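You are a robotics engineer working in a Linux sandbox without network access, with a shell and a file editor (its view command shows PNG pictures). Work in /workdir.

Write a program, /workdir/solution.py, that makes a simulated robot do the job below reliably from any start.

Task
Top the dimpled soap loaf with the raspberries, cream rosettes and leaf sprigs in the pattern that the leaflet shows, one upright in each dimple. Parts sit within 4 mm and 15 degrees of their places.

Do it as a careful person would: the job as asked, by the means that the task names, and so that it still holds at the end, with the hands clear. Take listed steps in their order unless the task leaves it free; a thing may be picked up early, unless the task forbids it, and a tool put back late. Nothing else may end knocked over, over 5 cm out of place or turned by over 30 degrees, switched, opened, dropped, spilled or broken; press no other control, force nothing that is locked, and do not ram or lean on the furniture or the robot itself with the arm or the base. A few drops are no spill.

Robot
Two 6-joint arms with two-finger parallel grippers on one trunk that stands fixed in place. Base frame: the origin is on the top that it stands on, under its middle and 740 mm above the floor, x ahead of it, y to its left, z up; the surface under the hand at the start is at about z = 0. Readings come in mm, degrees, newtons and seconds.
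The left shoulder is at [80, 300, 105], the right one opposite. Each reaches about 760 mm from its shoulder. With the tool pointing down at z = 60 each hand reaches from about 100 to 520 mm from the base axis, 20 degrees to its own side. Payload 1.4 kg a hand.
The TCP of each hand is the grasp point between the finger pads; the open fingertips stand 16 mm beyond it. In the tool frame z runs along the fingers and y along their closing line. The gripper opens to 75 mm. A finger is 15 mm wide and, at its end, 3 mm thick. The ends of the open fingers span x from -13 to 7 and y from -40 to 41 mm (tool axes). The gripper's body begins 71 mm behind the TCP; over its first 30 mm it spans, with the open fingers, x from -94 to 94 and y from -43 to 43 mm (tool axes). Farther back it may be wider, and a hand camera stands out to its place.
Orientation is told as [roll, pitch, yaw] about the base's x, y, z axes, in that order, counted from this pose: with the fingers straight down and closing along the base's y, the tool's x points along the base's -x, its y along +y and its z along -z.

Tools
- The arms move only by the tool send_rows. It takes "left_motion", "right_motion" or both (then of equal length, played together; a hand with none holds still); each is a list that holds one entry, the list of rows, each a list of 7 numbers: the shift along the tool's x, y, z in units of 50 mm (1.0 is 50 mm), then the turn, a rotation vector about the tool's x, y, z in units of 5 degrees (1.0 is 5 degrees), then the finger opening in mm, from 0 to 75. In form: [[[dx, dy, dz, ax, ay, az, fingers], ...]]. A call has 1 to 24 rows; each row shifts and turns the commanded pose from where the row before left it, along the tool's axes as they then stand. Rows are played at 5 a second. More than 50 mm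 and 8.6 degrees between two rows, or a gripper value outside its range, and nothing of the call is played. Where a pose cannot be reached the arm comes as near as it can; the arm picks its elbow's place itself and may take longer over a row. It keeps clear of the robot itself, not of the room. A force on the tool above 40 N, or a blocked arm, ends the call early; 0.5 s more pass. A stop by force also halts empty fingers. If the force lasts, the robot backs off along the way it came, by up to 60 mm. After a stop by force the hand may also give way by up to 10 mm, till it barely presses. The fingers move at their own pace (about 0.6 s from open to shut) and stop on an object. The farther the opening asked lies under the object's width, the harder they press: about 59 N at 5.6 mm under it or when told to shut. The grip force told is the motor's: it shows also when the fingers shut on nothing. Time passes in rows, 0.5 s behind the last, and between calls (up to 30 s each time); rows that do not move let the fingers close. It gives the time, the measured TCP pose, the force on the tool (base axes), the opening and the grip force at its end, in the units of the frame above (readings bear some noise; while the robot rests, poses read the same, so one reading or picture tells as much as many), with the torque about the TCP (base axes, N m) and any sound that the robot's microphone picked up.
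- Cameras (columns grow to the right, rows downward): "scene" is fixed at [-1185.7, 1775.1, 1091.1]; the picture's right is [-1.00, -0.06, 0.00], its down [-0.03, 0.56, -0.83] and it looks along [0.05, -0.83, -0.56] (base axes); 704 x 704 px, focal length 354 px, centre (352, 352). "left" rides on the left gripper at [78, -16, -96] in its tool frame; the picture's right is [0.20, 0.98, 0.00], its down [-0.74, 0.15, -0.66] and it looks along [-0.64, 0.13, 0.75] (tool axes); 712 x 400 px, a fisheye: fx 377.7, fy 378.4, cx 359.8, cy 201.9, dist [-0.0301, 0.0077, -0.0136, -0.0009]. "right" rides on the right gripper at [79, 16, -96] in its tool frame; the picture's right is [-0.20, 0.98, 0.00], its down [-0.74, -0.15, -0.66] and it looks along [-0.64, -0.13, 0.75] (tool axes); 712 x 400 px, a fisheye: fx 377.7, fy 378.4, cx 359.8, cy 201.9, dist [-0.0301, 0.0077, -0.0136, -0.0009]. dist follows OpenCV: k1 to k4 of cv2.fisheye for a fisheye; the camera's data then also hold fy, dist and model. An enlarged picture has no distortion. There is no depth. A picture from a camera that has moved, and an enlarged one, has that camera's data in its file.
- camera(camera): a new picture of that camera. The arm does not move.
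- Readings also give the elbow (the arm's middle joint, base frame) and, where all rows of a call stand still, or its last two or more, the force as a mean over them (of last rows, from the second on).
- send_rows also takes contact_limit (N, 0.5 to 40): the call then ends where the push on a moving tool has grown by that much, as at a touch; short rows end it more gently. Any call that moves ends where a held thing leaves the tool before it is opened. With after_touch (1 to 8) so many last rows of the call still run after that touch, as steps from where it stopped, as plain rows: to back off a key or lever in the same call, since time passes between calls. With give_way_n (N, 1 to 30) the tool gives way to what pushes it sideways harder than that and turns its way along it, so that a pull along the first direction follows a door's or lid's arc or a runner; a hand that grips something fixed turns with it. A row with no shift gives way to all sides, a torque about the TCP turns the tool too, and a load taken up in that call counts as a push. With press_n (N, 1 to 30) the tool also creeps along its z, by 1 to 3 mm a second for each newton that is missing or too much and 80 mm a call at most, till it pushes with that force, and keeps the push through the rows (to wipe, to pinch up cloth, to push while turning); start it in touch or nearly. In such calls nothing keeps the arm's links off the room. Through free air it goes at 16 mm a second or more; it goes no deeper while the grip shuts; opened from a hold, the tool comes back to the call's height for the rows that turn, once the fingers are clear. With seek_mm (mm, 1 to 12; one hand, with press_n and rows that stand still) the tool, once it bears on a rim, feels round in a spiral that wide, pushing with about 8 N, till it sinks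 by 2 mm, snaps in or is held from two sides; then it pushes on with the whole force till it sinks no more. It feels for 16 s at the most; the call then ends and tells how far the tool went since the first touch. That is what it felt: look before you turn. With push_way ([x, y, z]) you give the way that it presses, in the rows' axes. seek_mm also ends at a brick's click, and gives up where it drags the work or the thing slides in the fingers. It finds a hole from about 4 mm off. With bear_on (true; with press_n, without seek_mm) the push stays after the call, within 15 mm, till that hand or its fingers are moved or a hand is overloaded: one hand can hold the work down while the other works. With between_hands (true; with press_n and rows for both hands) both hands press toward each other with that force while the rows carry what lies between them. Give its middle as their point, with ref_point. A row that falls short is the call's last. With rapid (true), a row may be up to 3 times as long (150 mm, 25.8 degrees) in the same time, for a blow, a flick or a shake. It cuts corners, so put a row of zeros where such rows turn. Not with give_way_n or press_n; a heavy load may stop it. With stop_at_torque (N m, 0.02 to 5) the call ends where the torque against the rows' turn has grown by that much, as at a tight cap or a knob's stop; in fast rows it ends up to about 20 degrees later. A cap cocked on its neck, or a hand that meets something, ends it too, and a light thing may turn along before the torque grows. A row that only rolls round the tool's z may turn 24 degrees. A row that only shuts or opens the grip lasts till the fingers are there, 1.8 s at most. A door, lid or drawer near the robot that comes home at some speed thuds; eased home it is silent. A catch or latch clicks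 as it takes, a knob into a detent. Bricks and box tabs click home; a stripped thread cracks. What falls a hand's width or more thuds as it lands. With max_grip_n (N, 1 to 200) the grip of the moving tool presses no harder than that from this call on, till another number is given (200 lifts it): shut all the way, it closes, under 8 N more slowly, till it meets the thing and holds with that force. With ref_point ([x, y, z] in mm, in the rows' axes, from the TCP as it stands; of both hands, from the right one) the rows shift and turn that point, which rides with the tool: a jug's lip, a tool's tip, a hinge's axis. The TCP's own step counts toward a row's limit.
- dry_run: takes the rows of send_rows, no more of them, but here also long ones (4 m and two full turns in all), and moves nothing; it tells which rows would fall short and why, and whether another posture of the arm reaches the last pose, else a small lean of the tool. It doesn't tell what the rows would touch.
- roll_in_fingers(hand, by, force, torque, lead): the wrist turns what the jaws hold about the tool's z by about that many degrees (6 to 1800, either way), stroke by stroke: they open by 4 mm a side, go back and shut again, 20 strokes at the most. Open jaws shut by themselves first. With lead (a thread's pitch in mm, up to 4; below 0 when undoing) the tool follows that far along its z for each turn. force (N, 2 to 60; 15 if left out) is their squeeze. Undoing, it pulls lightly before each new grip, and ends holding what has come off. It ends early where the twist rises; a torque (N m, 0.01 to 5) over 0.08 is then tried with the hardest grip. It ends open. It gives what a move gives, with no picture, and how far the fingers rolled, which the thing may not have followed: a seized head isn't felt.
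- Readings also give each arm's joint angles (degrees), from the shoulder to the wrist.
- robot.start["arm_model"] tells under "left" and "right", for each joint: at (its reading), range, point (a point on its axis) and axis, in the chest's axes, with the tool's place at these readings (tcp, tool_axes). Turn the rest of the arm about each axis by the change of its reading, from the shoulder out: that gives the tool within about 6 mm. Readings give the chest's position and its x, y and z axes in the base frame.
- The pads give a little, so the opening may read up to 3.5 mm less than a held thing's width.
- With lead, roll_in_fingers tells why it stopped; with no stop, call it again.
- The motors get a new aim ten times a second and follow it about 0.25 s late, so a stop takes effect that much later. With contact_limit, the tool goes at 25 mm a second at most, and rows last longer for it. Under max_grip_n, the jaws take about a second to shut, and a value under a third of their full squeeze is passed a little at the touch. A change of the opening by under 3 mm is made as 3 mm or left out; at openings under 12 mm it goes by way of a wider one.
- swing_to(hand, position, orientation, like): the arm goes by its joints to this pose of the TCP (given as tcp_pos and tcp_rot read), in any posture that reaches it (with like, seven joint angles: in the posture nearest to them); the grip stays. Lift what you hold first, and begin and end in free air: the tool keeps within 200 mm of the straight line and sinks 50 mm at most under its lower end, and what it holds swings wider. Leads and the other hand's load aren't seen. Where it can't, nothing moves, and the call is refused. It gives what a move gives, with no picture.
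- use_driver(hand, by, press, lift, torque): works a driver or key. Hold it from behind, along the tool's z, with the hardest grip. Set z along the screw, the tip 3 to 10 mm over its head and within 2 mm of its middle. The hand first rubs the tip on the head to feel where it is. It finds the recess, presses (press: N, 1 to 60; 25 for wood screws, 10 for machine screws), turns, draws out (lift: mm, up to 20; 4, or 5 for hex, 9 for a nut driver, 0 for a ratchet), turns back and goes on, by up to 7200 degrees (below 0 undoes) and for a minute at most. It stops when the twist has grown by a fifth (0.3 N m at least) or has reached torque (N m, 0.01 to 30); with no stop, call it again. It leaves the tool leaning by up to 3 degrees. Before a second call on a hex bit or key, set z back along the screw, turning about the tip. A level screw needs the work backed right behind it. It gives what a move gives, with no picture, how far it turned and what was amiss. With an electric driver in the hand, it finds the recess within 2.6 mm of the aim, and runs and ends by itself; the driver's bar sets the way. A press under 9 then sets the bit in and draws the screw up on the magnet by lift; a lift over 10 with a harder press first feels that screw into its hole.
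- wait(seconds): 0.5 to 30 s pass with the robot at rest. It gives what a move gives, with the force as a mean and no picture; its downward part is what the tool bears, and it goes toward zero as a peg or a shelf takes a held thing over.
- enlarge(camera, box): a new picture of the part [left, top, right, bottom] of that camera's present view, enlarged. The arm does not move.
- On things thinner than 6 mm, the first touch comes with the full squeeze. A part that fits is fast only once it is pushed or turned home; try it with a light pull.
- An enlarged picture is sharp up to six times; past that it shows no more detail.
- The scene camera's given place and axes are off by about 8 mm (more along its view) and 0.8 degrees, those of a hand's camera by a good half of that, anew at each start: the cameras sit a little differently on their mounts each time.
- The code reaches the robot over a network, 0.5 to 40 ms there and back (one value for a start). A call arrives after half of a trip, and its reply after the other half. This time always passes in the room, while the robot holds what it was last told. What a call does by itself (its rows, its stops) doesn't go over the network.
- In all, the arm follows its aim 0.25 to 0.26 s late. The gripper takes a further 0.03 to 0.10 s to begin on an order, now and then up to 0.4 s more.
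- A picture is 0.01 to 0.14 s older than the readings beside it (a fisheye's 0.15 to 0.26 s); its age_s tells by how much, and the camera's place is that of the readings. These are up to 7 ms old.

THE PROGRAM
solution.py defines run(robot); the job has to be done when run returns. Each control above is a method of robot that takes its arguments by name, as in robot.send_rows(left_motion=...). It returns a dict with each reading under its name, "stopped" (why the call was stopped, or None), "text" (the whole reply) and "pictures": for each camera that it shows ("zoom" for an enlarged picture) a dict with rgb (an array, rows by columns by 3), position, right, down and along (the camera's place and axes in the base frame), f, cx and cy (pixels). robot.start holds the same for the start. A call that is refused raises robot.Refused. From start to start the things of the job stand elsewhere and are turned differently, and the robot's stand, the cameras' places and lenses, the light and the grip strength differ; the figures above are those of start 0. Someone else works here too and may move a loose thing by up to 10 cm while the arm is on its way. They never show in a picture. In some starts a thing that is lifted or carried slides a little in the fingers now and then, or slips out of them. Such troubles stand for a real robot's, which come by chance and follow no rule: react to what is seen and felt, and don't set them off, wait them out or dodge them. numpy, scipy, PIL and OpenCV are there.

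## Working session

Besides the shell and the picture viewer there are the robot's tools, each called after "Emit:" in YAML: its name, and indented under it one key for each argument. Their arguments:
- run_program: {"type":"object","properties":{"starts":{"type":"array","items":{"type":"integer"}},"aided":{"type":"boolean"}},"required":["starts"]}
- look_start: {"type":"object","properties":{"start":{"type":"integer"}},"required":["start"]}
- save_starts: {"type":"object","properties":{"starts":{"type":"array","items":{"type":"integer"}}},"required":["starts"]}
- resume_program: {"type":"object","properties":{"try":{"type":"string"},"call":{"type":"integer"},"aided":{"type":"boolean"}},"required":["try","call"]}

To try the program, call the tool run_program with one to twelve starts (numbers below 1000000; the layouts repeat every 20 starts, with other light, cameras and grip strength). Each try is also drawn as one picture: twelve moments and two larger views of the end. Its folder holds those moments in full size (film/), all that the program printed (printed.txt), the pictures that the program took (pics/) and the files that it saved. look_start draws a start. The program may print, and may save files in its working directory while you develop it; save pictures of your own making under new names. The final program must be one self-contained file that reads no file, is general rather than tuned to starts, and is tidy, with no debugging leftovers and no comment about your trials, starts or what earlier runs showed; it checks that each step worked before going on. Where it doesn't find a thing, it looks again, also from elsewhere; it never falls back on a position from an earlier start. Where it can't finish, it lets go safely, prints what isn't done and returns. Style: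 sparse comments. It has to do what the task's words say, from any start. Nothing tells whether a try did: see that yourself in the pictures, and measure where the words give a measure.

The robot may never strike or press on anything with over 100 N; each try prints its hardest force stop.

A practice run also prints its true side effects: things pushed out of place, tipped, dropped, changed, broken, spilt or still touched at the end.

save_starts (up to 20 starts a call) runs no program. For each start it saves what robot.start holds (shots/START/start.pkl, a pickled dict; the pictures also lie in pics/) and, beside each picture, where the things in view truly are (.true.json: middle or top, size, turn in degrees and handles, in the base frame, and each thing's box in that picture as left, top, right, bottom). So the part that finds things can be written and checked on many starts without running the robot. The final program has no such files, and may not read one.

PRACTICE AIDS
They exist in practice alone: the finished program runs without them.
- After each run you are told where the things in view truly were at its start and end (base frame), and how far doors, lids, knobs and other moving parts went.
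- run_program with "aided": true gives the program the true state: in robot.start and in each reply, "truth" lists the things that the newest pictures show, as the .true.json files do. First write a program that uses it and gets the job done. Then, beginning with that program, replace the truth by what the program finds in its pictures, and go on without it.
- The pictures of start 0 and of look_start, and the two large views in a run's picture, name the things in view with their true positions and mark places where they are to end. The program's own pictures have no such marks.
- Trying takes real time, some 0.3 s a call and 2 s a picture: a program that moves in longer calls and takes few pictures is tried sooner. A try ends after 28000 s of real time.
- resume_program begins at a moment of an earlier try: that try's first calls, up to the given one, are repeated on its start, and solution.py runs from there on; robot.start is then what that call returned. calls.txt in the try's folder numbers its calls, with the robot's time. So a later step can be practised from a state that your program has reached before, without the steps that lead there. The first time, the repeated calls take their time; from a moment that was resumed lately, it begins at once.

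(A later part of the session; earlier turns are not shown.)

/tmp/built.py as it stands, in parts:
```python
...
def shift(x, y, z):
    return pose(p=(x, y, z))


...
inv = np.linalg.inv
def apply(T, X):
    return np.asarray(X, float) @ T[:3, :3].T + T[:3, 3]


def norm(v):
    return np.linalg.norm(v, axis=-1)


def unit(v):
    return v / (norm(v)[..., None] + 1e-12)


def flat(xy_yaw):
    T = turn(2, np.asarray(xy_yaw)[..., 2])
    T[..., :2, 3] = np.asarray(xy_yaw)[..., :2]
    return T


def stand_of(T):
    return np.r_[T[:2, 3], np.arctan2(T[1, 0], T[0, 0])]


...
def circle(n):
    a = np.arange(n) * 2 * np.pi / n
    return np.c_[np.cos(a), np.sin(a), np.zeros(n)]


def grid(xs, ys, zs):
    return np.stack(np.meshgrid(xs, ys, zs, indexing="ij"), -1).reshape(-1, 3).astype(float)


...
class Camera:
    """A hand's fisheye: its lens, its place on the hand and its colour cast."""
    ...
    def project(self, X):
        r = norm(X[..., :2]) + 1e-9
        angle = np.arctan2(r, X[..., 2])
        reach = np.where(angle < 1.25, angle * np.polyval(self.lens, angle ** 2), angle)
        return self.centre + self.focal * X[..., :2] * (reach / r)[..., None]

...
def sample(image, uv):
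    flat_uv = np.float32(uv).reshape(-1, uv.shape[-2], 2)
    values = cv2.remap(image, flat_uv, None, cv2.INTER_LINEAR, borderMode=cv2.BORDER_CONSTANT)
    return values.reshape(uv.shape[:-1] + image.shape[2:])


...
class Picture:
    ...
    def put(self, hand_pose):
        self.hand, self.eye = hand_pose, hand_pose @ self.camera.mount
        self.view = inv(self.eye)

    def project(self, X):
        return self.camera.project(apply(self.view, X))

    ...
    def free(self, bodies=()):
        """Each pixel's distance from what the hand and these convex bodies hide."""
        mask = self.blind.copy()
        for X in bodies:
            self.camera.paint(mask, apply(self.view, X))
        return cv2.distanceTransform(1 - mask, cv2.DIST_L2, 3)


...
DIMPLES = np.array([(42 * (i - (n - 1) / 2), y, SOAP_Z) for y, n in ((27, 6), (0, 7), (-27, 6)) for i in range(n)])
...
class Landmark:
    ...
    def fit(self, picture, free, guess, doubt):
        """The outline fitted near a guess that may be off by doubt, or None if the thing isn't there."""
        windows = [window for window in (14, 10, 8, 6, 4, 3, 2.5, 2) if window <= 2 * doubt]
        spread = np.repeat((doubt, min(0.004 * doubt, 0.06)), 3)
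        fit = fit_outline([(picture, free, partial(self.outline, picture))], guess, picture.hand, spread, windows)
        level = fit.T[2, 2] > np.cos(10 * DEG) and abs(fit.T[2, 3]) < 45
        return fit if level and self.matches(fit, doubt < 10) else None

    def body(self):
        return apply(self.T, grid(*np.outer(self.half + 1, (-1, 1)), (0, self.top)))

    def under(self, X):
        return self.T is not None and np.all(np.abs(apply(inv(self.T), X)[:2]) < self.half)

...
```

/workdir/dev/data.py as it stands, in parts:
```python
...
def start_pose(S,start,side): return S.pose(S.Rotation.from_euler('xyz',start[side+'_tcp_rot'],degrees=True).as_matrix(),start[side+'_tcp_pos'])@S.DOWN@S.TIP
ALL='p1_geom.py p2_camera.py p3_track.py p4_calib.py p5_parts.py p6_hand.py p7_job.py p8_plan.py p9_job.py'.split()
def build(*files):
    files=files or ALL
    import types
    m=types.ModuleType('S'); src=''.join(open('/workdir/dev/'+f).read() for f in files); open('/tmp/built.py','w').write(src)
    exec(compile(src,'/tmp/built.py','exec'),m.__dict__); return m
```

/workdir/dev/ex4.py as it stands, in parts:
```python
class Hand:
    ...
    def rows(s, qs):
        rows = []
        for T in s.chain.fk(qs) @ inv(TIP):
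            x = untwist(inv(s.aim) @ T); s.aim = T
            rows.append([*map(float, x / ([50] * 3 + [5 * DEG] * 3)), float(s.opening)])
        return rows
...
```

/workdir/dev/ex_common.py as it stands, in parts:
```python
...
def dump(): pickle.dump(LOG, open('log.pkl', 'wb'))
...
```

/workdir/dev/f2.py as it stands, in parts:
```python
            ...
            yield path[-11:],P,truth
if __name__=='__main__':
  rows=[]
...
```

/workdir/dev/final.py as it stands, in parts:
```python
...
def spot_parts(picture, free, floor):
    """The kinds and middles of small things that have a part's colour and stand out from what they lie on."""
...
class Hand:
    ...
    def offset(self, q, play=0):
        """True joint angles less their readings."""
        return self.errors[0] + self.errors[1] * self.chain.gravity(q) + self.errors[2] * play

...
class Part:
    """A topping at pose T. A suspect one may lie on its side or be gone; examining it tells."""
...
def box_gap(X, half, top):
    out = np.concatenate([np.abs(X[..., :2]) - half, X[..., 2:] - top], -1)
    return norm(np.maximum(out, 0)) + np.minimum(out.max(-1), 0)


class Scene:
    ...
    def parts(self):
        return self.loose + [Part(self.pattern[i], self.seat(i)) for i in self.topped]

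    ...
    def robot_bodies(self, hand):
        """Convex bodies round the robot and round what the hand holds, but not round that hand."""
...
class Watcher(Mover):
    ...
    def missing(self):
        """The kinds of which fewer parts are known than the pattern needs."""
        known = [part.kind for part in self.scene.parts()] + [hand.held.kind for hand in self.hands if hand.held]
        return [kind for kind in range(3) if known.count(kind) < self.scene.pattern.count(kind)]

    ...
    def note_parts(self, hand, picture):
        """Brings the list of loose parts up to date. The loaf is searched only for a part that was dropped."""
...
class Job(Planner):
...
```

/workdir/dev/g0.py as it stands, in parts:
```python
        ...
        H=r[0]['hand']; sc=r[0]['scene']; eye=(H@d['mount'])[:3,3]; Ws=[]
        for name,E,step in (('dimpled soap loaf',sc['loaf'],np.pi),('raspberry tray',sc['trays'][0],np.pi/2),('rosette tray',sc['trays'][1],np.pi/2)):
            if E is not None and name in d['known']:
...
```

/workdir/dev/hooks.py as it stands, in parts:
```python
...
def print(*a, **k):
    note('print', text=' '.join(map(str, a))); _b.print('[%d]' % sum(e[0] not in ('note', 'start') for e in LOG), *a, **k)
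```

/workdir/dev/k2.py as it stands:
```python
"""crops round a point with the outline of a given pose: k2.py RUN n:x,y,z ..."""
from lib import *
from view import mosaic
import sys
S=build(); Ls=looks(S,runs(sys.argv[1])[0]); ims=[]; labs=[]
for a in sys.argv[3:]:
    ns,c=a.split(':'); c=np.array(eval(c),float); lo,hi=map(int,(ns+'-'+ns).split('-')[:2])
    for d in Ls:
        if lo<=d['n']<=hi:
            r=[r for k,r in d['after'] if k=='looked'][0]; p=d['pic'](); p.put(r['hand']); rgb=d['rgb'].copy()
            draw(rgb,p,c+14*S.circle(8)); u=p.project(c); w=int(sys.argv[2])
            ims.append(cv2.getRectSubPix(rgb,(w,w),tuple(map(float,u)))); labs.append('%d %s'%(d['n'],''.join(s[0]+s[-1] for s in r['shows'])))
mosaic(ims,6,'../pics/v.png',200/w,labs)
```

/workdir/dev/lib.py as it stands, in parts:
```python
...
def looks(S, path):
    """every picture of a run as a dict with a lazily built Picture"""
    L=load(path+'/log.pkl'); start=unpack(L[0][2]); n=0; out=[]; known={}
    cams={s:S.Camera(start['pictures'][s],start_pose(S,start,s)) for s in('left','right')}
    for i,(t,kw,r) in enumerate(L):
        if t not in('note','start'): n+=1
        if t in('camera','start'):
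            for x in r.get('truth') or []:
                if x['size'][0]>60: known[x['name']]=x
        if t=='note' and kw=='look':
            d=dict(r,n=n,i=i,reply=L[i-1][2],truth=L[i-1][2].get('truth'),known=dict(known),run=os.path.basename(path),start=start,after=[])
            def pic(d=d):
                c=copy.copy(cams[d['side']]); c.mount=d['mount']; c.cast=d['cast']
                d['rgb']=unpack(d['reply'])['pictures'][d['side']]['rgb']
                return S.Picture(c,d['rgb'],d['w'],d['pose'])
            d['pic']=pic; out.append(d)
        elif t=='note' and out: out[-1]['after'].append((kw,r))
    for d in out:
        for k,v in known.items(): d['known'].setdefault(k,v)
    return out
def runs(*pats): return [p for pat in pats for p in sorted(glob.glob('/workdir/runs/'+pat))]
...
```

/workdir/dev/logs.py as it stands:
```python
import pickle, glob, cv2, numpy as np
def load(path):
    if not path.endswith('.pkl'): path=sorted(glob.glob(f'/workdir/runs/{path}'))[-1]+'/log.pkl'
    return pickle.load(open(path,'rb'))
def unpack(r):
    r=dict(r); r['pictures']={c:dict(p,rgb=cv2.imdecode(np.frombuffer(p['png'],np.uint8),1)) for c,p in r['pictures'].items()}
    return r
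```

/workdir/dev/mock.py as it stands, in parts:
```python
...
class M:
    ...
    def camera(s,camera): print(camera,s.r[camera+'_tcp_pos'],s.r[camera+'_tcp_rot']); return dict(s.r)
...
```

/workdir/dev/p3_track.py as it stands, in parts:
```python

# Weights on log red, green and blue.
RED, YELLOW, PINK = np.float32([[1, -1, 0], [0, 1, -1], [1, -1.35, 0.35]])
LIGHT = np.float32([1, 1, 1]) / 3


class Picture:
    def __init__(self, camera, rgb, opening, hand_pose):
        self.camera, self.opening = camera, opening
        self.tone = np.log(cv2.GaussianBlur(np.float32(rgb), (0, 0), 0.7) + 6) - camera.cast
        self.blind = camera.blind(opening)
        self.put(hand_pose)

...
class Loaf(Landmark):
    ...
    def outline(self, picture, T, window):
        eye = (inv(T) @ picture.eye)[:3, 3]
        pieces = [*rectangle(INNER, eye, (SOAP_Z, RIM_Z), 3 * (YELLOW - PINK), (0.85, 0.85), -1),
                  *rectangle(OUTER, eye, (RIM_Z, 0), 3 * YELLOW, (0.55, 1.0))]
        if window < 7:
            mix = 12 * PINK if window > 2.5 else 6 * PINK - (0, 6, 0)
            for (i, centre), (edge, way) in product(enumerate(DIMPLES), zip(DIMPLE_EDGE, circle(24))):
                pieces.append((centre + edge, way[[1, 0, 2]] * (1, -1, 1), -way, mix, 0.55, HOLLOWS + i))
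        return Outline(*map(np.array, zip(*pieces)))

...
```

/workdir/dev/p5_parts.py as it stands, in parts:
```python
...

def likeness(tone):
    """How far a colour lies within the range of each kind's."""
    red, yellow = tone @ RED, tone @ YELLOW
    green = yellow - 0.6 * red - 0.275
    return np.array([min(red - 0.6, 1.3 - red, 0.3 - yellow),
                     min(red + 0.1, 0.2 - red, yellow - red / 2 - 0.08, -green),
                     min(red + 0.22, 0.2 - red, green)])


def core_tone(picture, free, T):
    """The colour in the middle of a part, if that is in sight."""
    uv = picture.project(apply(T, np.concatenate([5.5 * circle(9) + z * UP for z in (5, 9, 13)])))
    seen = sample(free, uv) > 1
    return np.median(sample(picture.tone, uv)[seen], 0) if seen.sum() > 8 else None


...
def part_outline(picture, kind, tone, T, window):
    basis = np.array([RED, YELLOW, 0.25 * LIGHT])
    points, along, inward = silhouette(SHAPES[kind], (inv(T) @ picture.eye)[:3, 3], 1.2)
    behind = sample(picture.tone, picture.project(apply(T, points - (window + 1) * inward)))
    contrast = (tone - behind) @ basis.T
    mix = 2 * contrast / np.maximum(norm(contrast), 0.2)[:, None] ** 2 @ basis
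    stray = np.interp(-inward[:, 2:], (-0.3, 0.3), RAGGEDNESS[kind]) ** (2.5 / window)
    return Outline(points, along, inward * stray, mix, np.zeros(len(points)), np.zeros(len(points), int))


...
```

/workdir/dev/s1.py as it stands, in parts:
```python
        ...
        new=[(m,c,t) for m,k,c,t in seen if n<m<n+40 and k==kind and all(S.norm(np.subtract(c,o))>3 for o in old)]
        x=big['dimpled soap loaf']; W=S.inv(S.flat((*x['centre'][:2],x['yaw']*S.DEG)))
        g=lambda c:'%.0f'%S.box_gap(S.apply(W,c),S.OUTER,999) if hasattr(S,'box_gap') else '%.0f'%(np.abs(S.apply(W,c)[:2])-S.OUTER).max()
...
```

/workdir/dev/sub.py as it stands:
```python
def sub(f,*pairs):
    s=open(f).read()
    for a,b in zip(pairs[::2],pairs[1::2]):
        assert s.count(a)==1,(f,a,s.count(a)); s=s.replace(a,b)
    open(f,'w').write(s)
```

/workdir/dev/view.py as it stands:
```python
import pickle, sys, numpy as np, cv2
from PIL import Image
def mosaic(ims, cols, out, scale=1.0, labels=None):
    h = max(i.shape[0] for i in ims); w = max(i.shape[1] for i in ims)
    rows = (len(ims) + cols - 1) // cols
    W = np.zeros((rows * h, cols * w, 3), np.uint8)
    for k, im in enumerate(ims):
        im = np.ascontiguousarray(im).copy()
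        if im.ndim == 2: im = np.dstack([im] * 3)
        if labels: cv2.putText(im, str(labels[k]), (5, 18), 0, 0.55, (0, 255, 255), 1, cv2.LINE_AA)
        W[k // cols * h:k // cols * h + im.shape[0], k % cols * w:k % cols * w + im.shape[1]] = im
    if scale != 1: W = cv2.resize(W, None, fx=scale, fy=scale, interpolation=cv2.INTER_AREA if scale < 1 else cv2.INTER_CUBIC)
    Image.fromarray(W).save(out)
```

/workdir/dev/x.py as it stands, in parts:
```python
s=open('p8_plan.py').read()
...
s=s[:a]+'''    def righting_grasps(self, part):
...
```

View /workdir/pics/v.png

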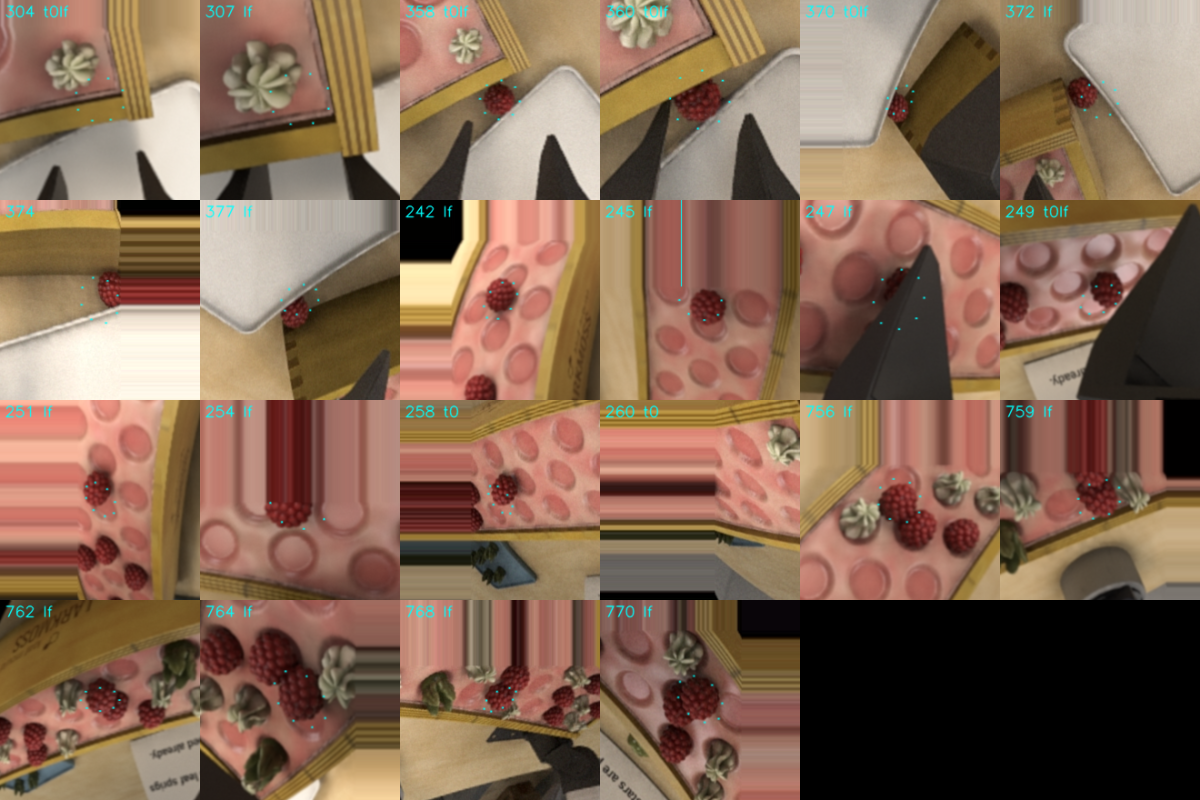

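```bash
cd /workdir/dev; cat > k3.py <<'EOF'
"""logged inspection results against truth"""
from lib import *
import sys
S=build(); KIND={'rasp':0,'crea':1,'leaf':2}
for path in runs(*sys.argv[1:]):
    L=load(path+'/log.pkl'); n=0; recent=[]; rows={}
    for t,kw,r in L:
        if t not in('note','start'): n+=1
        if t=='camera': recent=(recent+[r.get('truth') or []])[-14:]
        if t!='note': continue
        if kw=='part': fit=r
        if kw=='seated':
            c=S.apply(r['loaf'],S.DIMPLES[r['dimple']]+6*S.UP); T=fit['T']
            P=[y for tr in recent[::-1] for y in tr if y['size'][0]<40 and KIND.get(y['name'][:4])==r['kind'] and S.norm(np.array(y['centre'])-c)<25]
            if T is not None:
                o=S.apply(T,10*S.UP)-c; tl=np.degrees(np.arccos(T[2,2]))
                rows.setdefault((n,r['n']),[]).append('%s%d:z%.1f,xy%.1f,t%.0f,s%.0f%s%s'%('RWL'[r['kind']],r['dimple'],o[2],S.norm(o[:2]),tl,100*fit['share'],'' if r['ok'] else '!','[%d]'%P[0]['tilt'] if P and P[0]['tilt']>2 else ''))
    for k,v in rows.items(): print(path[-7:],k,' '.join(sorted(v)))
EOF
python k3.py '016*'
```

```text
_start0 (1198, 6) L9:z-0.4,xy1.1,t5,s91
_start0 (1338, 14) L13:z-0.0,xy2.2,t4,s85 L16:z-0.1,xy0.3,t2,s88 L2:z-0.4,xy0.2,t2,s90 L5:z-0.7,xy0.6,t4,s81 L9:z0.2,xy1.0,t2,s87 R10:z0.3,xy1.6,t9,s85 R12:z1.5,xy1.5,t6,s83 R14:z0.3,xy1.0,t9,s89 R17:z1.0,xy1.1,t5,s81 R1:z0.5,xy1.9,t8,s94 R4:z1.1,xy1.3,t3,s86 R6:z0.1,xy0.4,t10,s87 R8:z0.1,xy0.4,t10,s92 W0:z0.1,xy0.9,t3,s87 W11:z1.5,xy1.4,t6,s68![119] W15:z-0.5,xy1.6,t3,s92 W18:z1.7,xy0.9,t5,s57![97] W3:z0.8,xy0.9,t7,s93
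_start0 (1577, 12) L5:z1.0,xy1.0,t4,s88! R10:z0.9,xy0.6,t11,s84 R12:z1.2,xy1.3,t11,s88 R17:z0.7,xy0.9,t12,s89 R4:z0.6,xy1.5,t9,s92
_start0 (1703, 10) L5:z1.7,xy1.2,t1,s86! R12:z1.6,xy1.3,t9,s89 R4:z1.1,xy2.2,t5,s89
_start0 (1825, 10) L5:z-0.2,xy1.0,t2,s90 R12:z0.4,xy1.9,t6,s92 R4:z0.3,xy1.8,t2,s88
_start3 (814, 14) L13:z-0.5,xy1.4,t8,s94 L16:z1.0,xy0.4,t5,s88 L2:z0.9,xy1.2,t4,s87! L5:z0.5,xy0.3,t2,s89 L9:z1.3,xy0.7,t2,s85! R10:z1.0,xy0.9,t9,s91 R12:z1.3,xy1.5,t11,s90 R14:z1.3,xy1.3,t14,s93 R17:z1.0,xy1.8,t11,s83 R1:z0.8,xy1.0,t15,s84 R4:z1.7,xy0.8,t3,s86 R6:z1.6,xy0.9,t15,s90! R8:z1.1,xy1.1,t10,s85 W0:z1.9,xy0.9,t9,s96! W11:z1.2,xy0.5,t8,s91 W15:z1.0,xy1.1,t4,s88 W18:z1.4,xy1.0,t4,s90 W3:z1.4,xy0.5,t7,s94! W7:z0.2,xy1.0,t2,s96
_start3 (1033, 14) L13:z0.7,xy1.8,t8,s87! L16:z0.3,xy0.3,t1,s89 L2:z0.6,xy0.7,t1,s92 L9:z0.6,xy0.4,t3,s89 R10:z1.0,xy1.9,t3,s89 R1:z1.2,xy1.6,t8,s87 R4:z0.8,xy0.6,t2,s89 R6:z1.4,xy1.8,t8,s93 R8:z1.1,xy0.7,t7,s90 W0:z1.2,xy0.6,t7,s91 W15:z0.7,xy1.0,t6,s93 W3:z1.3,xy1.1,t2,s95 W7:z1.7,xy1.3,t3,s93!
_start3 (1131, 10) L13:z-0.3,xy1.3,t4,s94 R14:z-0.1,xy2.0,t11,s85 R1:z0.1,xy1.3,t18,s91 R6:z0.2,xy1.8,t12,s95 R8:z0.2,xy1.3,t16,s92 W0:z-0.5,xy0.3,t7,s97 W7:z-0.9,xy1.4,t7,s97
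_start8 (1065, 14) L13:z-1.7,xy0.9,t7,s92 L16:z1.4,xy1.7,t11,s89![13] L2:z0.2,xy0.8,t3,s92 L5:z0.5,xy0.3,t3,s92 L9:z-0.1,xy0.8,t3,s90 R10:z0.7,xy1.4,t7,s87 R14:z0.2,xy1.6,t13,s82 R17:z0.6,xy0.8,t2,s91 R1:z0.7,xy0.7,t9,s88 R6:z0.1,xy2.5,t10,s93 R8:z0.4,xy1.4,t13,s92 W0:z1.2,xy0.6,t5,s94 W11:z1.0,xy0.3,t4,s94 W15:z-0.1,xy0.2,t7,s95 W18:z0.4,xy0.6,t9,s92 W3:z1.6,xy1.0,t5,s95! W7:z-0.9,xy1.4,t5,s95
_start8 (1183, 9) L16:z-0.4,xy2.7,t16,s53![61] L2:z-0.1,xy0.5,t1,s88 L9:z-0.3,xy0.9,t1,s88 R10:z0.7,xy1.4,t13,s86 R17:z0.6,xy0.9,t7,s86 W15:z0.5,xy0.6,t2,s88 W3:z0.7,xy1.1,t5,s92
_start8 (1323, 10) L16:z-0.6,xy0.9,t2,s92 L9:z0.1,xy0.7,t2,s87 R10:z1.0,xy2.2,t6,s88 R17:z0.2,xy0.6,t8,s89 W15:z0.8,xy0.6,t1,s92 W3:z0.9,xy1.0,t9,s94
```

```bash
cd /workdir/dev; cat > k4.py <<'EOF'
"""a job in the state that was logged at a picture"""
from lib import *
def state(S,d,job=None,after=True):
    class R: pass
    R.start=d['start']; job=job or S.Job(R); sc=job.scene
    r=[r for k,r in d['after'] if k=='looked'][0]; s=r['scene']
    for m,T in zip([sc.loaf,sc.card]+sc.trays,[s['loaf'],s['card']]+s['trays']): m.T,m.lost=T,T is None
    sc.pattern=s['pattern']; sc.topped=set(s['topped']); sc.loose=[S.Part(k,T.copy()) for k,T in s['loose']]
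    for h,(side,a) in zip(job.hands,d['others']):
        h.q=a-h.offset(a); h.sightings=20; h.held=None
    hand=job.hands[d['side']=='right']; hand.camera.mount=d['mount']; hand.camera.cast=d['cast']; hand.opening=d['w']
    p=d['pic'](); p.put(r['hand']); p.shows=[dict(loaf=sc.loaf,tray0=sc.trays[0],tray1=sc.trays[1])[n] for n in r['shows']]
    return job,hand,p
if __name__=='__main__':
    import sys
    S=build(); job=None
    for d in looks(S,runs(sys.argv[1])[0]):
        if int(sys.argv[2])<=d['n']<=int(sys.argv[3]):
            job,hand,p=state(S,d,job); sc=job.scene; job.upset=np.zeros(3)
            robot=sc.robot_bodies(hand); others=[q.body() for q in sc.parts() if q.on_loaf]
            print(d['n'],job.missing(),[(k,X.round()) for k,X in S.spot_parts(p,p.free(robot+others),S.SOAP_Z) if sc.loaf.under(X)])
            n=len(sc.loose); job.note_parts(hand,p); print('   ',[(q.kind,q.middle) for q in sc.loose[n:]])
EOF
python k4.py 016_start8 238 260
```

```text
242 [0] [(2, array([180.0, -62.0,  87.0])), (2, array([282.0, -65.0,  87.0]))]
    []
245 [0] [(2, array([ 210.0,   58.0,   87.0])), (0, array([219.0, -86.0,  87.0])), (2, array([269.0, -90.0,  87.0])), (2, array([279.0, -45.0,  87.0])), (2, array([ 294.0,   31.0,   87.0]))]
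    []
247 [0] [(2, array([ 151.0, -149.0,   87.0])), (1, array([ 189.0,    6.0,   87.0])), (2, array([ 210.0,   51.0,   87.0])), (2, array([ 247.0,   43.0,   87.0])), (2, array([ 258.0, -138.0,   87.0])), (2, array([ 291.0,   25.0,   87.0]))]
    []
249 [0] [(1, array([ 212.0,   42.0,   87.0])), (0, array([232.0, -84.0,  87.0])), (1, array([ 257.0, -107.0,   87.0]))]
    []
251 [0] [(0, array([212.0, -82.0,  87.0]))]
    []
254 [0] [(2, array([ 156.0, -160.0,   87.0])), (1, array([ 204.0,   56.0,   87.0])), (0, array([216.0, -79.0,  87.0])), (2, array([ 244.0,   50.0,   87.0]))]
    []
258 [0] [(0, array([222.0, -77.0,  87.0])), (2, array([267.0, -65.0,  87.0])), (2, array([279.0, -19.0,  87.0]))]
    []
260 [0] [(2, array([ 209.0,   58.0,   87.0]))]
    []
```

```bash
cd /workdir/dev; python k1.py 016_start3 285 530 all | grep -v examined | head -24; python d1.py 016_start3 "440<c['n']<530"; python k2.py 016_start3 130 286-295:389,437,14 480-492:389,437,14 242-251:370,210,9 413-438:168,381,10 
```

```text
285 >> forced drop of raspberry at [369. 424. 119.]
295 pick l R (389 437 14) t0 y-65 tilt -0
309 >> forced drop of raspberry at [340. 161. 120.]
326 pick l R (321 160 87) t0 y108 tilt 10
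338   to 17
347 pick l R (370 210 9) t101 y149 tilt -0
352 >> a raspberry doesn't look as expected share 0.00 true (368 214 9) t104
367 pick l R (368 210 9) t101 y148 tilt -0
371 >> a raspberry doesn't look as expected share 0.00 true (368 214 9) t104
389 pick l R (368 210 9) t101 y149 tilt -20
399   to (210 340 0)
412 pick l R (211 342 9) t101 y107 tilt -34
423   to (170 380 0)
438 pick l R (168 381 10) t0 y-15 tilt -0
449   to 12
458 pick l W (271 -189 14) t0 y-160 tilt 28
477   to 18
487 pick l W (269 -153 14) t0 y-89 tilt 20
507   to 11
517 pick r W (266 -240 14) t0 y179 tilt 10
/workdir/runs/016_start3
458 l W t28 w 18.6 5.8 c( 3.7 -1.3 -0.8)/10 p( 4.0 -1.8 -0.1)/10 ( 4.3 -0.1  2.4) d 18 (-2.0  0.8  0.1) end ('( 0.5 -0.2)', 84.0, 0)
487 l W t20 w 19.8 5.5 c(-0.3  0.2 -0.1)/10 p( 0.1  0.3  0.4)/10 (-0.2  0.4  4.9) d 11 ( 1.5  0.2  0.1) end ('( 0.5  1.1)', 84.0, 0)
517 r W t10 w 0.0 3.2   d None  end None  rosette at [293.  84. 125.]
```

View /workdir/pics/v.png

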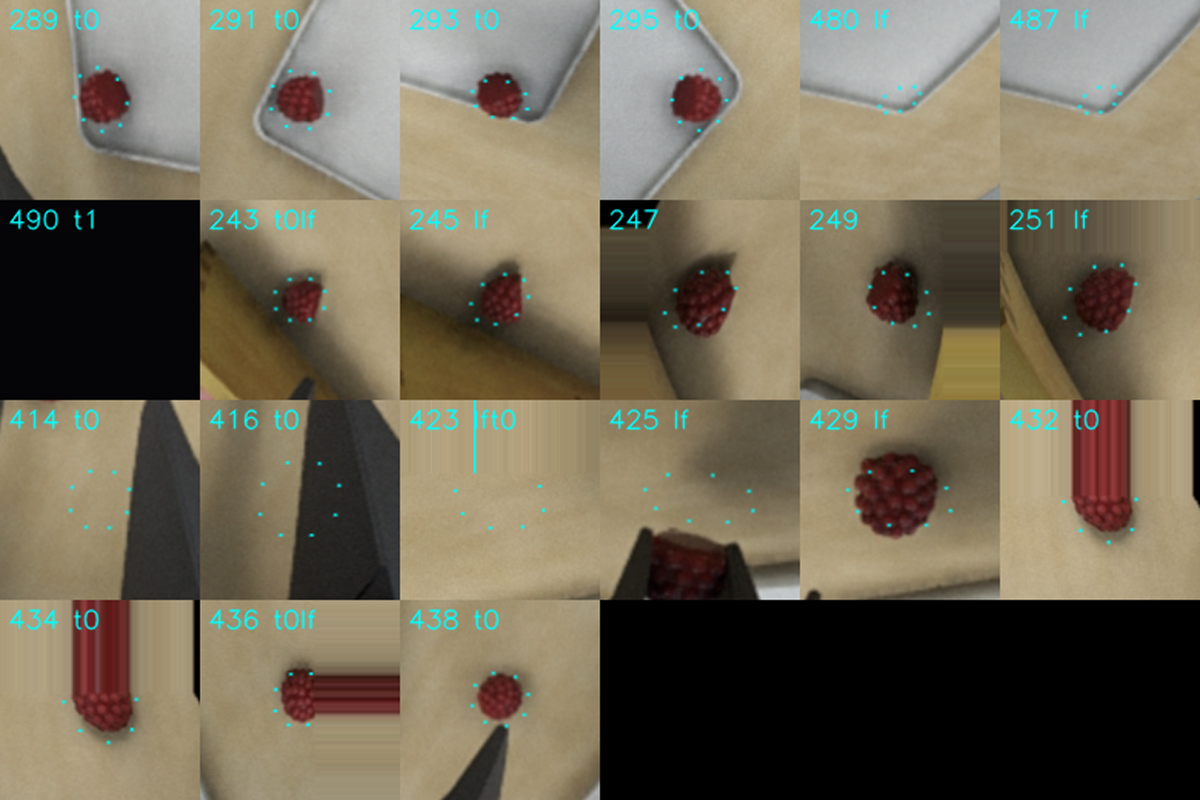

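```bash
cd /workdir/dev; cat > m0.py <<'EOF'
"""benchmark of views of parts with truth -> /tmp/m0.pkl; pictures go to /tmp/mp"""
from lib import *
import sys,pickle,collections
S=build(); KIND={'rasp':0,'crea':1,'leaf':2}; G=collections.defaultdict(list); os.makedirs('/tmp/mp',exist_ok=True); P={}
for path in runs(*sys.argv[1:]):
    for j,d in enumerate(looks(S,path)):
        r=[r for k,r in d['after'] if k=='looked']
        if not r or not d['truth'] or r[0]['scene']['card'] is None: continue
        H=r[0]['hand']; sc=r[0]['scene']; eye=(H@d['mount'])[:3,3]; Ws=[]; floors={}
        for name,E,step in (('dimpled soap loaf',sc['loaf'],np.pi),('raspberry tray',sc['trays'][0],np.pi/2),('rosette tray',sc['trays'][1],np.pi/2)):
            if E is not None and name in d['known']:
                x=d['known'][name]; ty=x['yaw']*S.DEG; ty+=step*np.round((S.stand_of(E)[2]-ty)/step); Ws.append((np.array(x['centre']),E@S.inv(S.flat((*x['centre'][:2],ty)))))
        def est(c):
            c=np.array(c); w=np.array([1/(20+S.norm(c-o))**3 for o,W in Ws]); w[0]*=1+1e3*(c[2]>60); return w@[S.apply(W,c) for o,W in Ws]/w.sum()
        things=[y for y in d['truth'] if y['name'][:4] in KIND and y['size'][0]<40]
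        others=[(KIND[o['name'][:4]],est(o['centre'])) for o in things]
        others+=[(k,c) for k,c in [(k,S.apply(sc['loaf'],S.DIMPLES[i]+6*S.UP)) for i,k in sc['topped'].items()]+[(k,S.apply(T,10*S.UP)) for k,T in sc['loose']] if k==2 and all(S.norm(c-o)>15 for _,o in others)]
        p=None
        for y,(kind,c) in zip(things,others):
            if S.norm(c-eye)>300 or (d['held'] is not None and S.norm(c-H[:3,3])<25) or S.unit(eye-c)[2]<0.5 or c[2]>95 or 20<c[2]<70: continue
            under=lambda T,half: T is not None and np.all(np.abs(S.apply(S.inv(T),c)[:2])<half)
            floor='loaf' if c[2]>60 else 'white' if under(sc['trays'][0],(85,85)) else 'blue' if under(sc['trays'][1],(85,105)) else 'table'
            if p is None: p=d['pic'](); p.put(H); free=p.free(); tall=p.free([S.apply(sc['loaf'],S.grid((-167,167),(-55,55),(0,82)))])
            if S.sample(free,p.project(c+12*S.circle(12))).min()<3: continue
            if floor!='loaf':
                line=c+np.linspace(0,1,60)[:,None]*(eye-c)
                if S.box_gap(S.apply(S.inv(sc['loaf']),line[3:]),S.OUTER,90).min()<11: continue
            key=d['run'],d['n']
            G[d['run'],kind,tuple(y['centre']),y['tilt'],floor].append(dict(key=key,c=c,dist=S.norm(c-eye),angle=np.degrees(np.arccos(S.unit(eye-c)[2])),where=d['where'],others=[o for o in others if 5<S.norm(o[1]-c)<70]))
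            if key not in P:
                P[key]=dict(cam=p.camera.__dict__,w=d['w'],H=H,scene=sc,shows=r[0]['shows']); open('/tmp/mp/%s_%d.png'%key,'wb').write(d['reply']['pictures'][d['side']]['png'])
pickle.dump((dict(G),P),open('/tmp/m0.pkl','wb'))
print(sorted(collections.Counter((k[4],'RWL'[k[1]],'lie' if k[3]>40 else 'perch' if k[3]>8 else 'up') for k,V in G.items() if sum(v['dist']<240 for v in V)>1).items()))
EOF
cat > mb.py <<'EOF'
from lib import *
import pickle,functools
G,P=pickle.load(open('/tmp/m0.pkl','rb'))
def rgb_of(key): return cv2.imread('/tmp/mp/%s_%d.png'%key)
def picture(S,key):
    m=P[key]; cam=S.Camera.__new__(S.Camera); cam.__dict__.update(m['cam']); return S.Picture(cam,rgb_of(key),m['w'],m['H'])
def floor_of(S,k,v):
    if k[4]!='loaf': return 0. if k[4]=='table' else 4.
    off=S.norm((S.apply(S.inv(P[v['key']]['scene']['loaf']),v['c'])-S.DIMPLES)[:,:2]).min(); return np.interp(off,(2,7),(73,77))
def view(S,p,v):
    eye=p.eye[:3,3]; return p,p.free([S.Part(k,S.shift(*q-10*S.UP)).body() for k,q in v['others'] if S.norm(q-eye)<S.norm(v['c']-eye)])
EOF
time timeout 570 python m0.py '014*' '016*' 015_start7 013_start5
```

```text
[(('blue', 'L', 'lie'), 1), (('blue', 'L', 'up'), 72), (('blue', 'R', 'up'), 5), (('blue', 'W', 'lie'), 3), (('blue', 'W', 'up'), 102), (('loaf', 'L', 'lie'), 7), (('loaf', 'L', 'perch'), 7), (('loaf', 'L', 'up'), 26), (('loaf', 'R', 'lie'), 2), (('loaf', 'R', 'perch'), 4), (('loaf', 'R', 'up'), 55), (('loaf', 'W', 'lie'), 15), (('loaf', 'W', 'perch'), 42), (('loaf', 'W', 'up'), 74), (('table', 'L', 'lie'), 6), (('table', 'L', 'up'), 4), (('table', 'R', 'lie'), 10), (('table', 'R', 'up'), 11), (('table', 'W', 'lie'), 23), (('table', 'W', 'up'), 8), (('white', 'R', 'lie'), 6), (('white', 'R', 'up'), 132), (('white',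 'W', 'lie'), 4), (('white', 'W', 'up'), 5)]
real	1m13.660s
user	1m9.484s
sys	0m3.141s
```

```bash
cd /workdir/dev; cat > m1.py <<'EOF'
from mb import *
from view import mosaic
S=build(); rng=np.random.default_rng(1); ims=[]; labs=[]
def rough(p,cap=0.05):
    g=cv2.GaussianBlur(p.tone@S.LIGHT,(0,0),0.7); m=np.hypot(*np.gradient(g))
    k=lambda n:cv2.getStructuringElement(cv2.MORPH_ELLIPSE,(n,n))
    return m,cv2.erode(cv2.dilate(np.minimum(m/cap,1),k(11)),k(15))
K=[k for k in G if k[1]==1 and k[4] in('table','white')]
for i in rng.permutation(len(K))[:16]:
    k=K[i]; V=[v for v in G[k] if v['dist']<240]
    if not V: continue
    v=V[rng.integers(len(V))]; p=picture(S,v['key']); u=tuple(map(float,p.project(v['c']))); m,r=rough(p)
    for im in (rgb_of(v['key']),np.uint8(np.clip(m*2000,0,255)),np.uint8(r*255)):
        c=cv2.getRectSubPix(im,(110,110),u); ims.append(c if c.ndim==3 else np.dstack([c]*3)); labs.append('%s %d'%(k[4][0],k[3]) if c.ndim==3 else '')
mosaic(ims,9,'../pics/v.png',1.3,labs)
EOF
python m1.py
```

```text
(no output)
```

View /workdir/pics/v.png

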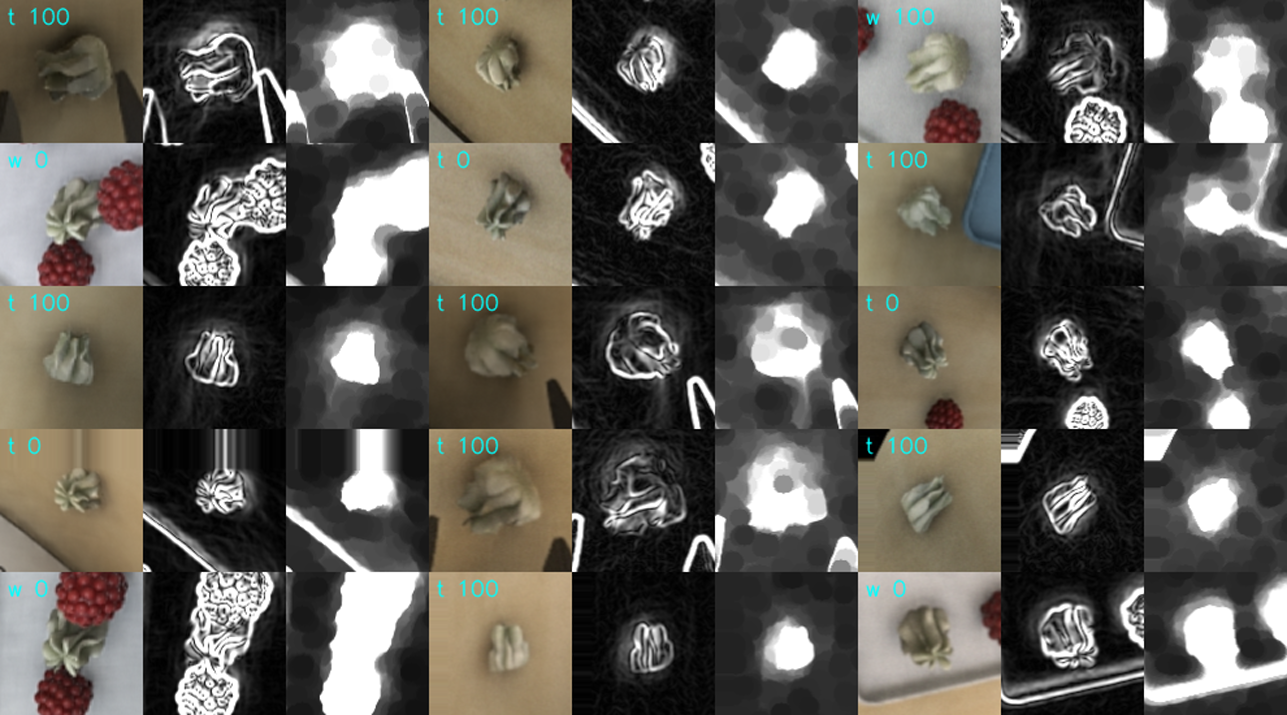

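```bash
cd /workdir/dev; cat > x.py <<'EOF'
from sub import sub
sub('p3_track.py',
'''# Weights on log red, green and blue.
RED, YELLOW, PINK = np.float32([[1, -1, 0], [0, 1, -1], [1, -1.35, 0.35]])
LIGHT = np.float32([1, 1, 1]) / 3
''','''# Weights on a picture's tones: log red, green and blue, and roughness.
RED, YELLOW, PINK = np.float32([[1, -1, 0, 0], [0, 1, -1, 0], [1, -1.35, 0.35, 0]])
GREEN, LIGHT, ROUGH = np.float32([[0, 1, 0, 0], [1 / 3, 1 / 3, 1 / 3, 0], [0, 0, 0, 1]])


def roughness(light):
    """From 0 on smooth ground to 1 on things that are full of edges."""
    edges = np.clip(np.hypot(*np.gradient(cv2.GaussianBlur(light, (0, 0), 0.7))) / 0.04 - 0.4, 0, 1)
    wide, wider = (cv2.getStructuringElement(cv2.MORPH_ELLIPSE, (n, n)) for n in (13, 17))
    return cv2.erode(cv2.dilate(edges, wide), wider)
''',
'''        self.tone = np.log(cv2.GaussianBlur(np.float32(rgb), (0, 0), 0.7) + 6) - camera.cast
''','''        colour = np.log(cv2.GaussianBlur(np.float32(rgb), (0, 0), 0.7) + 6) - camera.cast
        self.tone = np.dstack([colour, roughness(colour.mean(2))])
''',
'6 * PINK - (0, 6, 0)','6 * (PINK - GREEN)')
sub('p5_parts.py',
'''    basis = np.array([RED, YELLOW, 0.25 * LIGHT])
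''','''    basis = np.array([RED, YELLOW, 0.25 * LIGHT, WR * ROUGH])
''',
'''    contrast = (tone - behind) @ basis.T
''','''    contrast = (tone - behind) @ basis.T
    contrast[:, 3] = np.maximum(contrast[:, 3], 0) * (norm(contrast[:, :2]) < CL)
''',
'def likeness(tone):','WR, CL = 0.25, 0.2\n\n\ndef likeness(tone):')
EOF
python x.py; cat > m2.py <<'EOF'
"""core tones of rosettes by floor"""
from mb import *
import collections
S=build(); R=collections.defaultdict(list); np.set_printoptions(precision=2,sign=' ')
for k,V in G.items():
    if k[1]==0 or (k[4] in('blue','loaf') and hash(k[2])%5): continue
    for v in V[:: max(1,len(V)//8)]:
        p=picture(S,v['key']); _,free=view(S,p,v); t=S.core_tone(p,free,S.shift(*v['c']-10*S.UP))
        ring=np.median(S.sample(p.tone,p.project(v['c']+20*S.circle(16))),0)
        if t is not None: R[k[1],k[4]].append((t@S.RED,t@S.YELLOW,t[3],ring[3],ring@S.RED,ring@S.YELLOW,S.likeness(t)[k[1]],t@S.YELLOW-0.6*t@S.RED-0.275))
for k in sorted(R):
    print(k,len(R[k])); A=np.array(R[k])
    for name,c in zip(('red','yellow','rough','ringrough','ringred','ringyel','like','green'),A.T): print('   %-9s'%name,np.percentile(c,[0,2,10,50,90,98,100]))
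EOF
python m2.py
```

```text
(1, 'blue') 141
   red       [-0.06 -0.03 -0.02  0.00  0.03  0.03  0.06]
   yellow    [ 0.11  0.12  0.15  0.19  0.23  0.25  0.26]
   rough     [ 1.00  1.00  1.00  1.00  1.00  1.00  1.00]
   ringrough [ 0.00  0.00  0.00  0.00  0.31  0.91  1.00]
   ringred   [-0.19 -0.19 -0.18 -0.16 -0.14 -0.12 -0.09]
   ringyel   [-0.12 -0.11 -0.10 -0.08 -0.05 -0.02  0.05]
   like      [ 0.00  0.03  0.04  0.08  0.09  0.09  0.10]
   green     [-0.18 -0.15 -0.12 -0.09 -0.05 -0.03 -0.00]
(1, 'loaf') 198
   red       [-0.02 -0.00  0.02  0.06  0.11  0.16  0.19]
   yellow    [ 0.11  0.13  0.15  0.20  0.24  0.28  0.33]
   rough     [ 0.48  1.00  1.00  1.00  1.00  1.00  1.00]
   ringrough [ 0.00  0.00  0.00  0.27  1.00  1.00  1.00]
   ringred   [ 0.10  0.14  0.20  0.31  0.39  0.44  0.50]
   ringyel   [-0.06 -0.03  0.03  0.11  0.26  0.34  0.47]
   like      [-0.01  0.01  0.03  0.07  0.09  0.10  0.10]
   green     [-0.22 -0.18 -0.16 -0.12 -0.06 -0.02  0.00]
(1, 'table') 298
   red       [-0.03 -0.01  0.01  0.04  0.08  0.11  0.17]
   yellow    [ 0.10  0.13  0.15  0.19  0.26  0.31  0.43]
   rough     [ 0.72  0.94  1.00  1.00  1.00  1.00  1.00]
   ringrough [ 0.00  0.00  0.00  0.00  0.08  0.18  0.47]
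   ringred   [-0.18  0.09  0.10  0.12  0.15  0.18  0.23]
   ringyel   [-0.09  0.19  0.23  0.26  0.30  0.33  0.41]
   like      [-0.08  0.01  0.04  0.08  0.10  0.10  0.10]
   green     [-0.18 -0.17 -0.15 -0.10 -0.05 -0.02  0.08]
(1, 'white') 96
   red       [-0.01 -0.01  0.01  0.03  0.04  0.06  0.13]
   yellow    [ 0.12  0.12  0.15  0.18  0.23  0.25  0.26]
   rough     [ 1.00  1.00  1.00  1.00  1.00  1.00  1.00]
   ringrough [ 0.00  0.00  0.00  0.02  0.36  0.83  1.00]
   ringred   [-0.01  0.00  0.01  0.02  0.03  0.17  0.48]
   ringyel   [ 0.01  0.01  0.02  0.04  0.05  0.06  0.07]
   like      [ 0.01  0.03  0.04  0.07  0.09  0.10  0.10]
   green     [-0.18 -0.17 -0.15 -0.11 -0.06 -0.03 -0.01]
(2, 'blue') 134
   red       [-0.16 -0.13 -0.10 -0.06 -0.03 -0.01 -0.00]
   yellow    [-0.04  0.33  0.36  0.43  0.57  0.65  0.65]
   rough     [ 0.23  1.00  1.00  1.00  1.00  1.00  1.00]
   ringrough [ 0.00  0.00  0.00  0.01  0.37  0.86  1.00]
   ringred   [-0.19 -0.18 -0.17 -0.15 -0.12 -0.05  0.02]
   ringyel   [-0.12 -0.11 -0.09 -0.07 -0.02  0.02  0.09]
   like      [-0.22  0.09  0.11  0.15  0.18  0.19  0.20]
   green     [-0.22  0.10  0.13  0.18  0.33  0.41  0.42]
(2, 'loaf') 96
   red       [-0.08 -0.07 -0.06  0.04  0.12  0.16  0.16]
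   yellow    [ 0.28  0.39  0.44  0.49  0.57  0.60  0.64]
   rough     [ 1.00  1.00  1.00  1.00  1.00  1.00  1.00]
   ringrough [ 0.00  0.00  0.11  0.56  1.00  1.00  1.00]
   ringred   [ 0.03  0.10  0.21  0.31  0.38  0.41  0.42]
   ringyel   [-0.00  0.03  0.06  0.09  0.25  0.44  0.47]
   like      [-0.03  0.02  0.07  0.15  0.20  0.21  0.21]
   green     [-0.03  0.02  0.10  0.21  0.31  0.35  0.36]
(2, 'table') 67
   red       [-0.06 -0.06 -0.05 -0.02  0.02  0.05  0.06]
   yellow    [ 0.34  0.36  0.40  0.48  0.59  0.66  0.66]
   rough     [ 0.97  0.98  1.00  1.00  1.00  1.00  1.00]
   ringrough [ 0.00  0.00  0.00  0.00  0.16  0.30  0.43]
   ringred   [-0.16 -0.08  0.10  0.13  0.15  0.18  0.19]
   ringyel   [-0.08  0.01  0.24  0.28  0.31  0.33  0.34]
   like      [ 0.08  0.11  0.13  0.18  0.20  0.21  0.21]
   green     [ 0.08  0.11  0.13  0.22  0.32  0.38  0.41]
```

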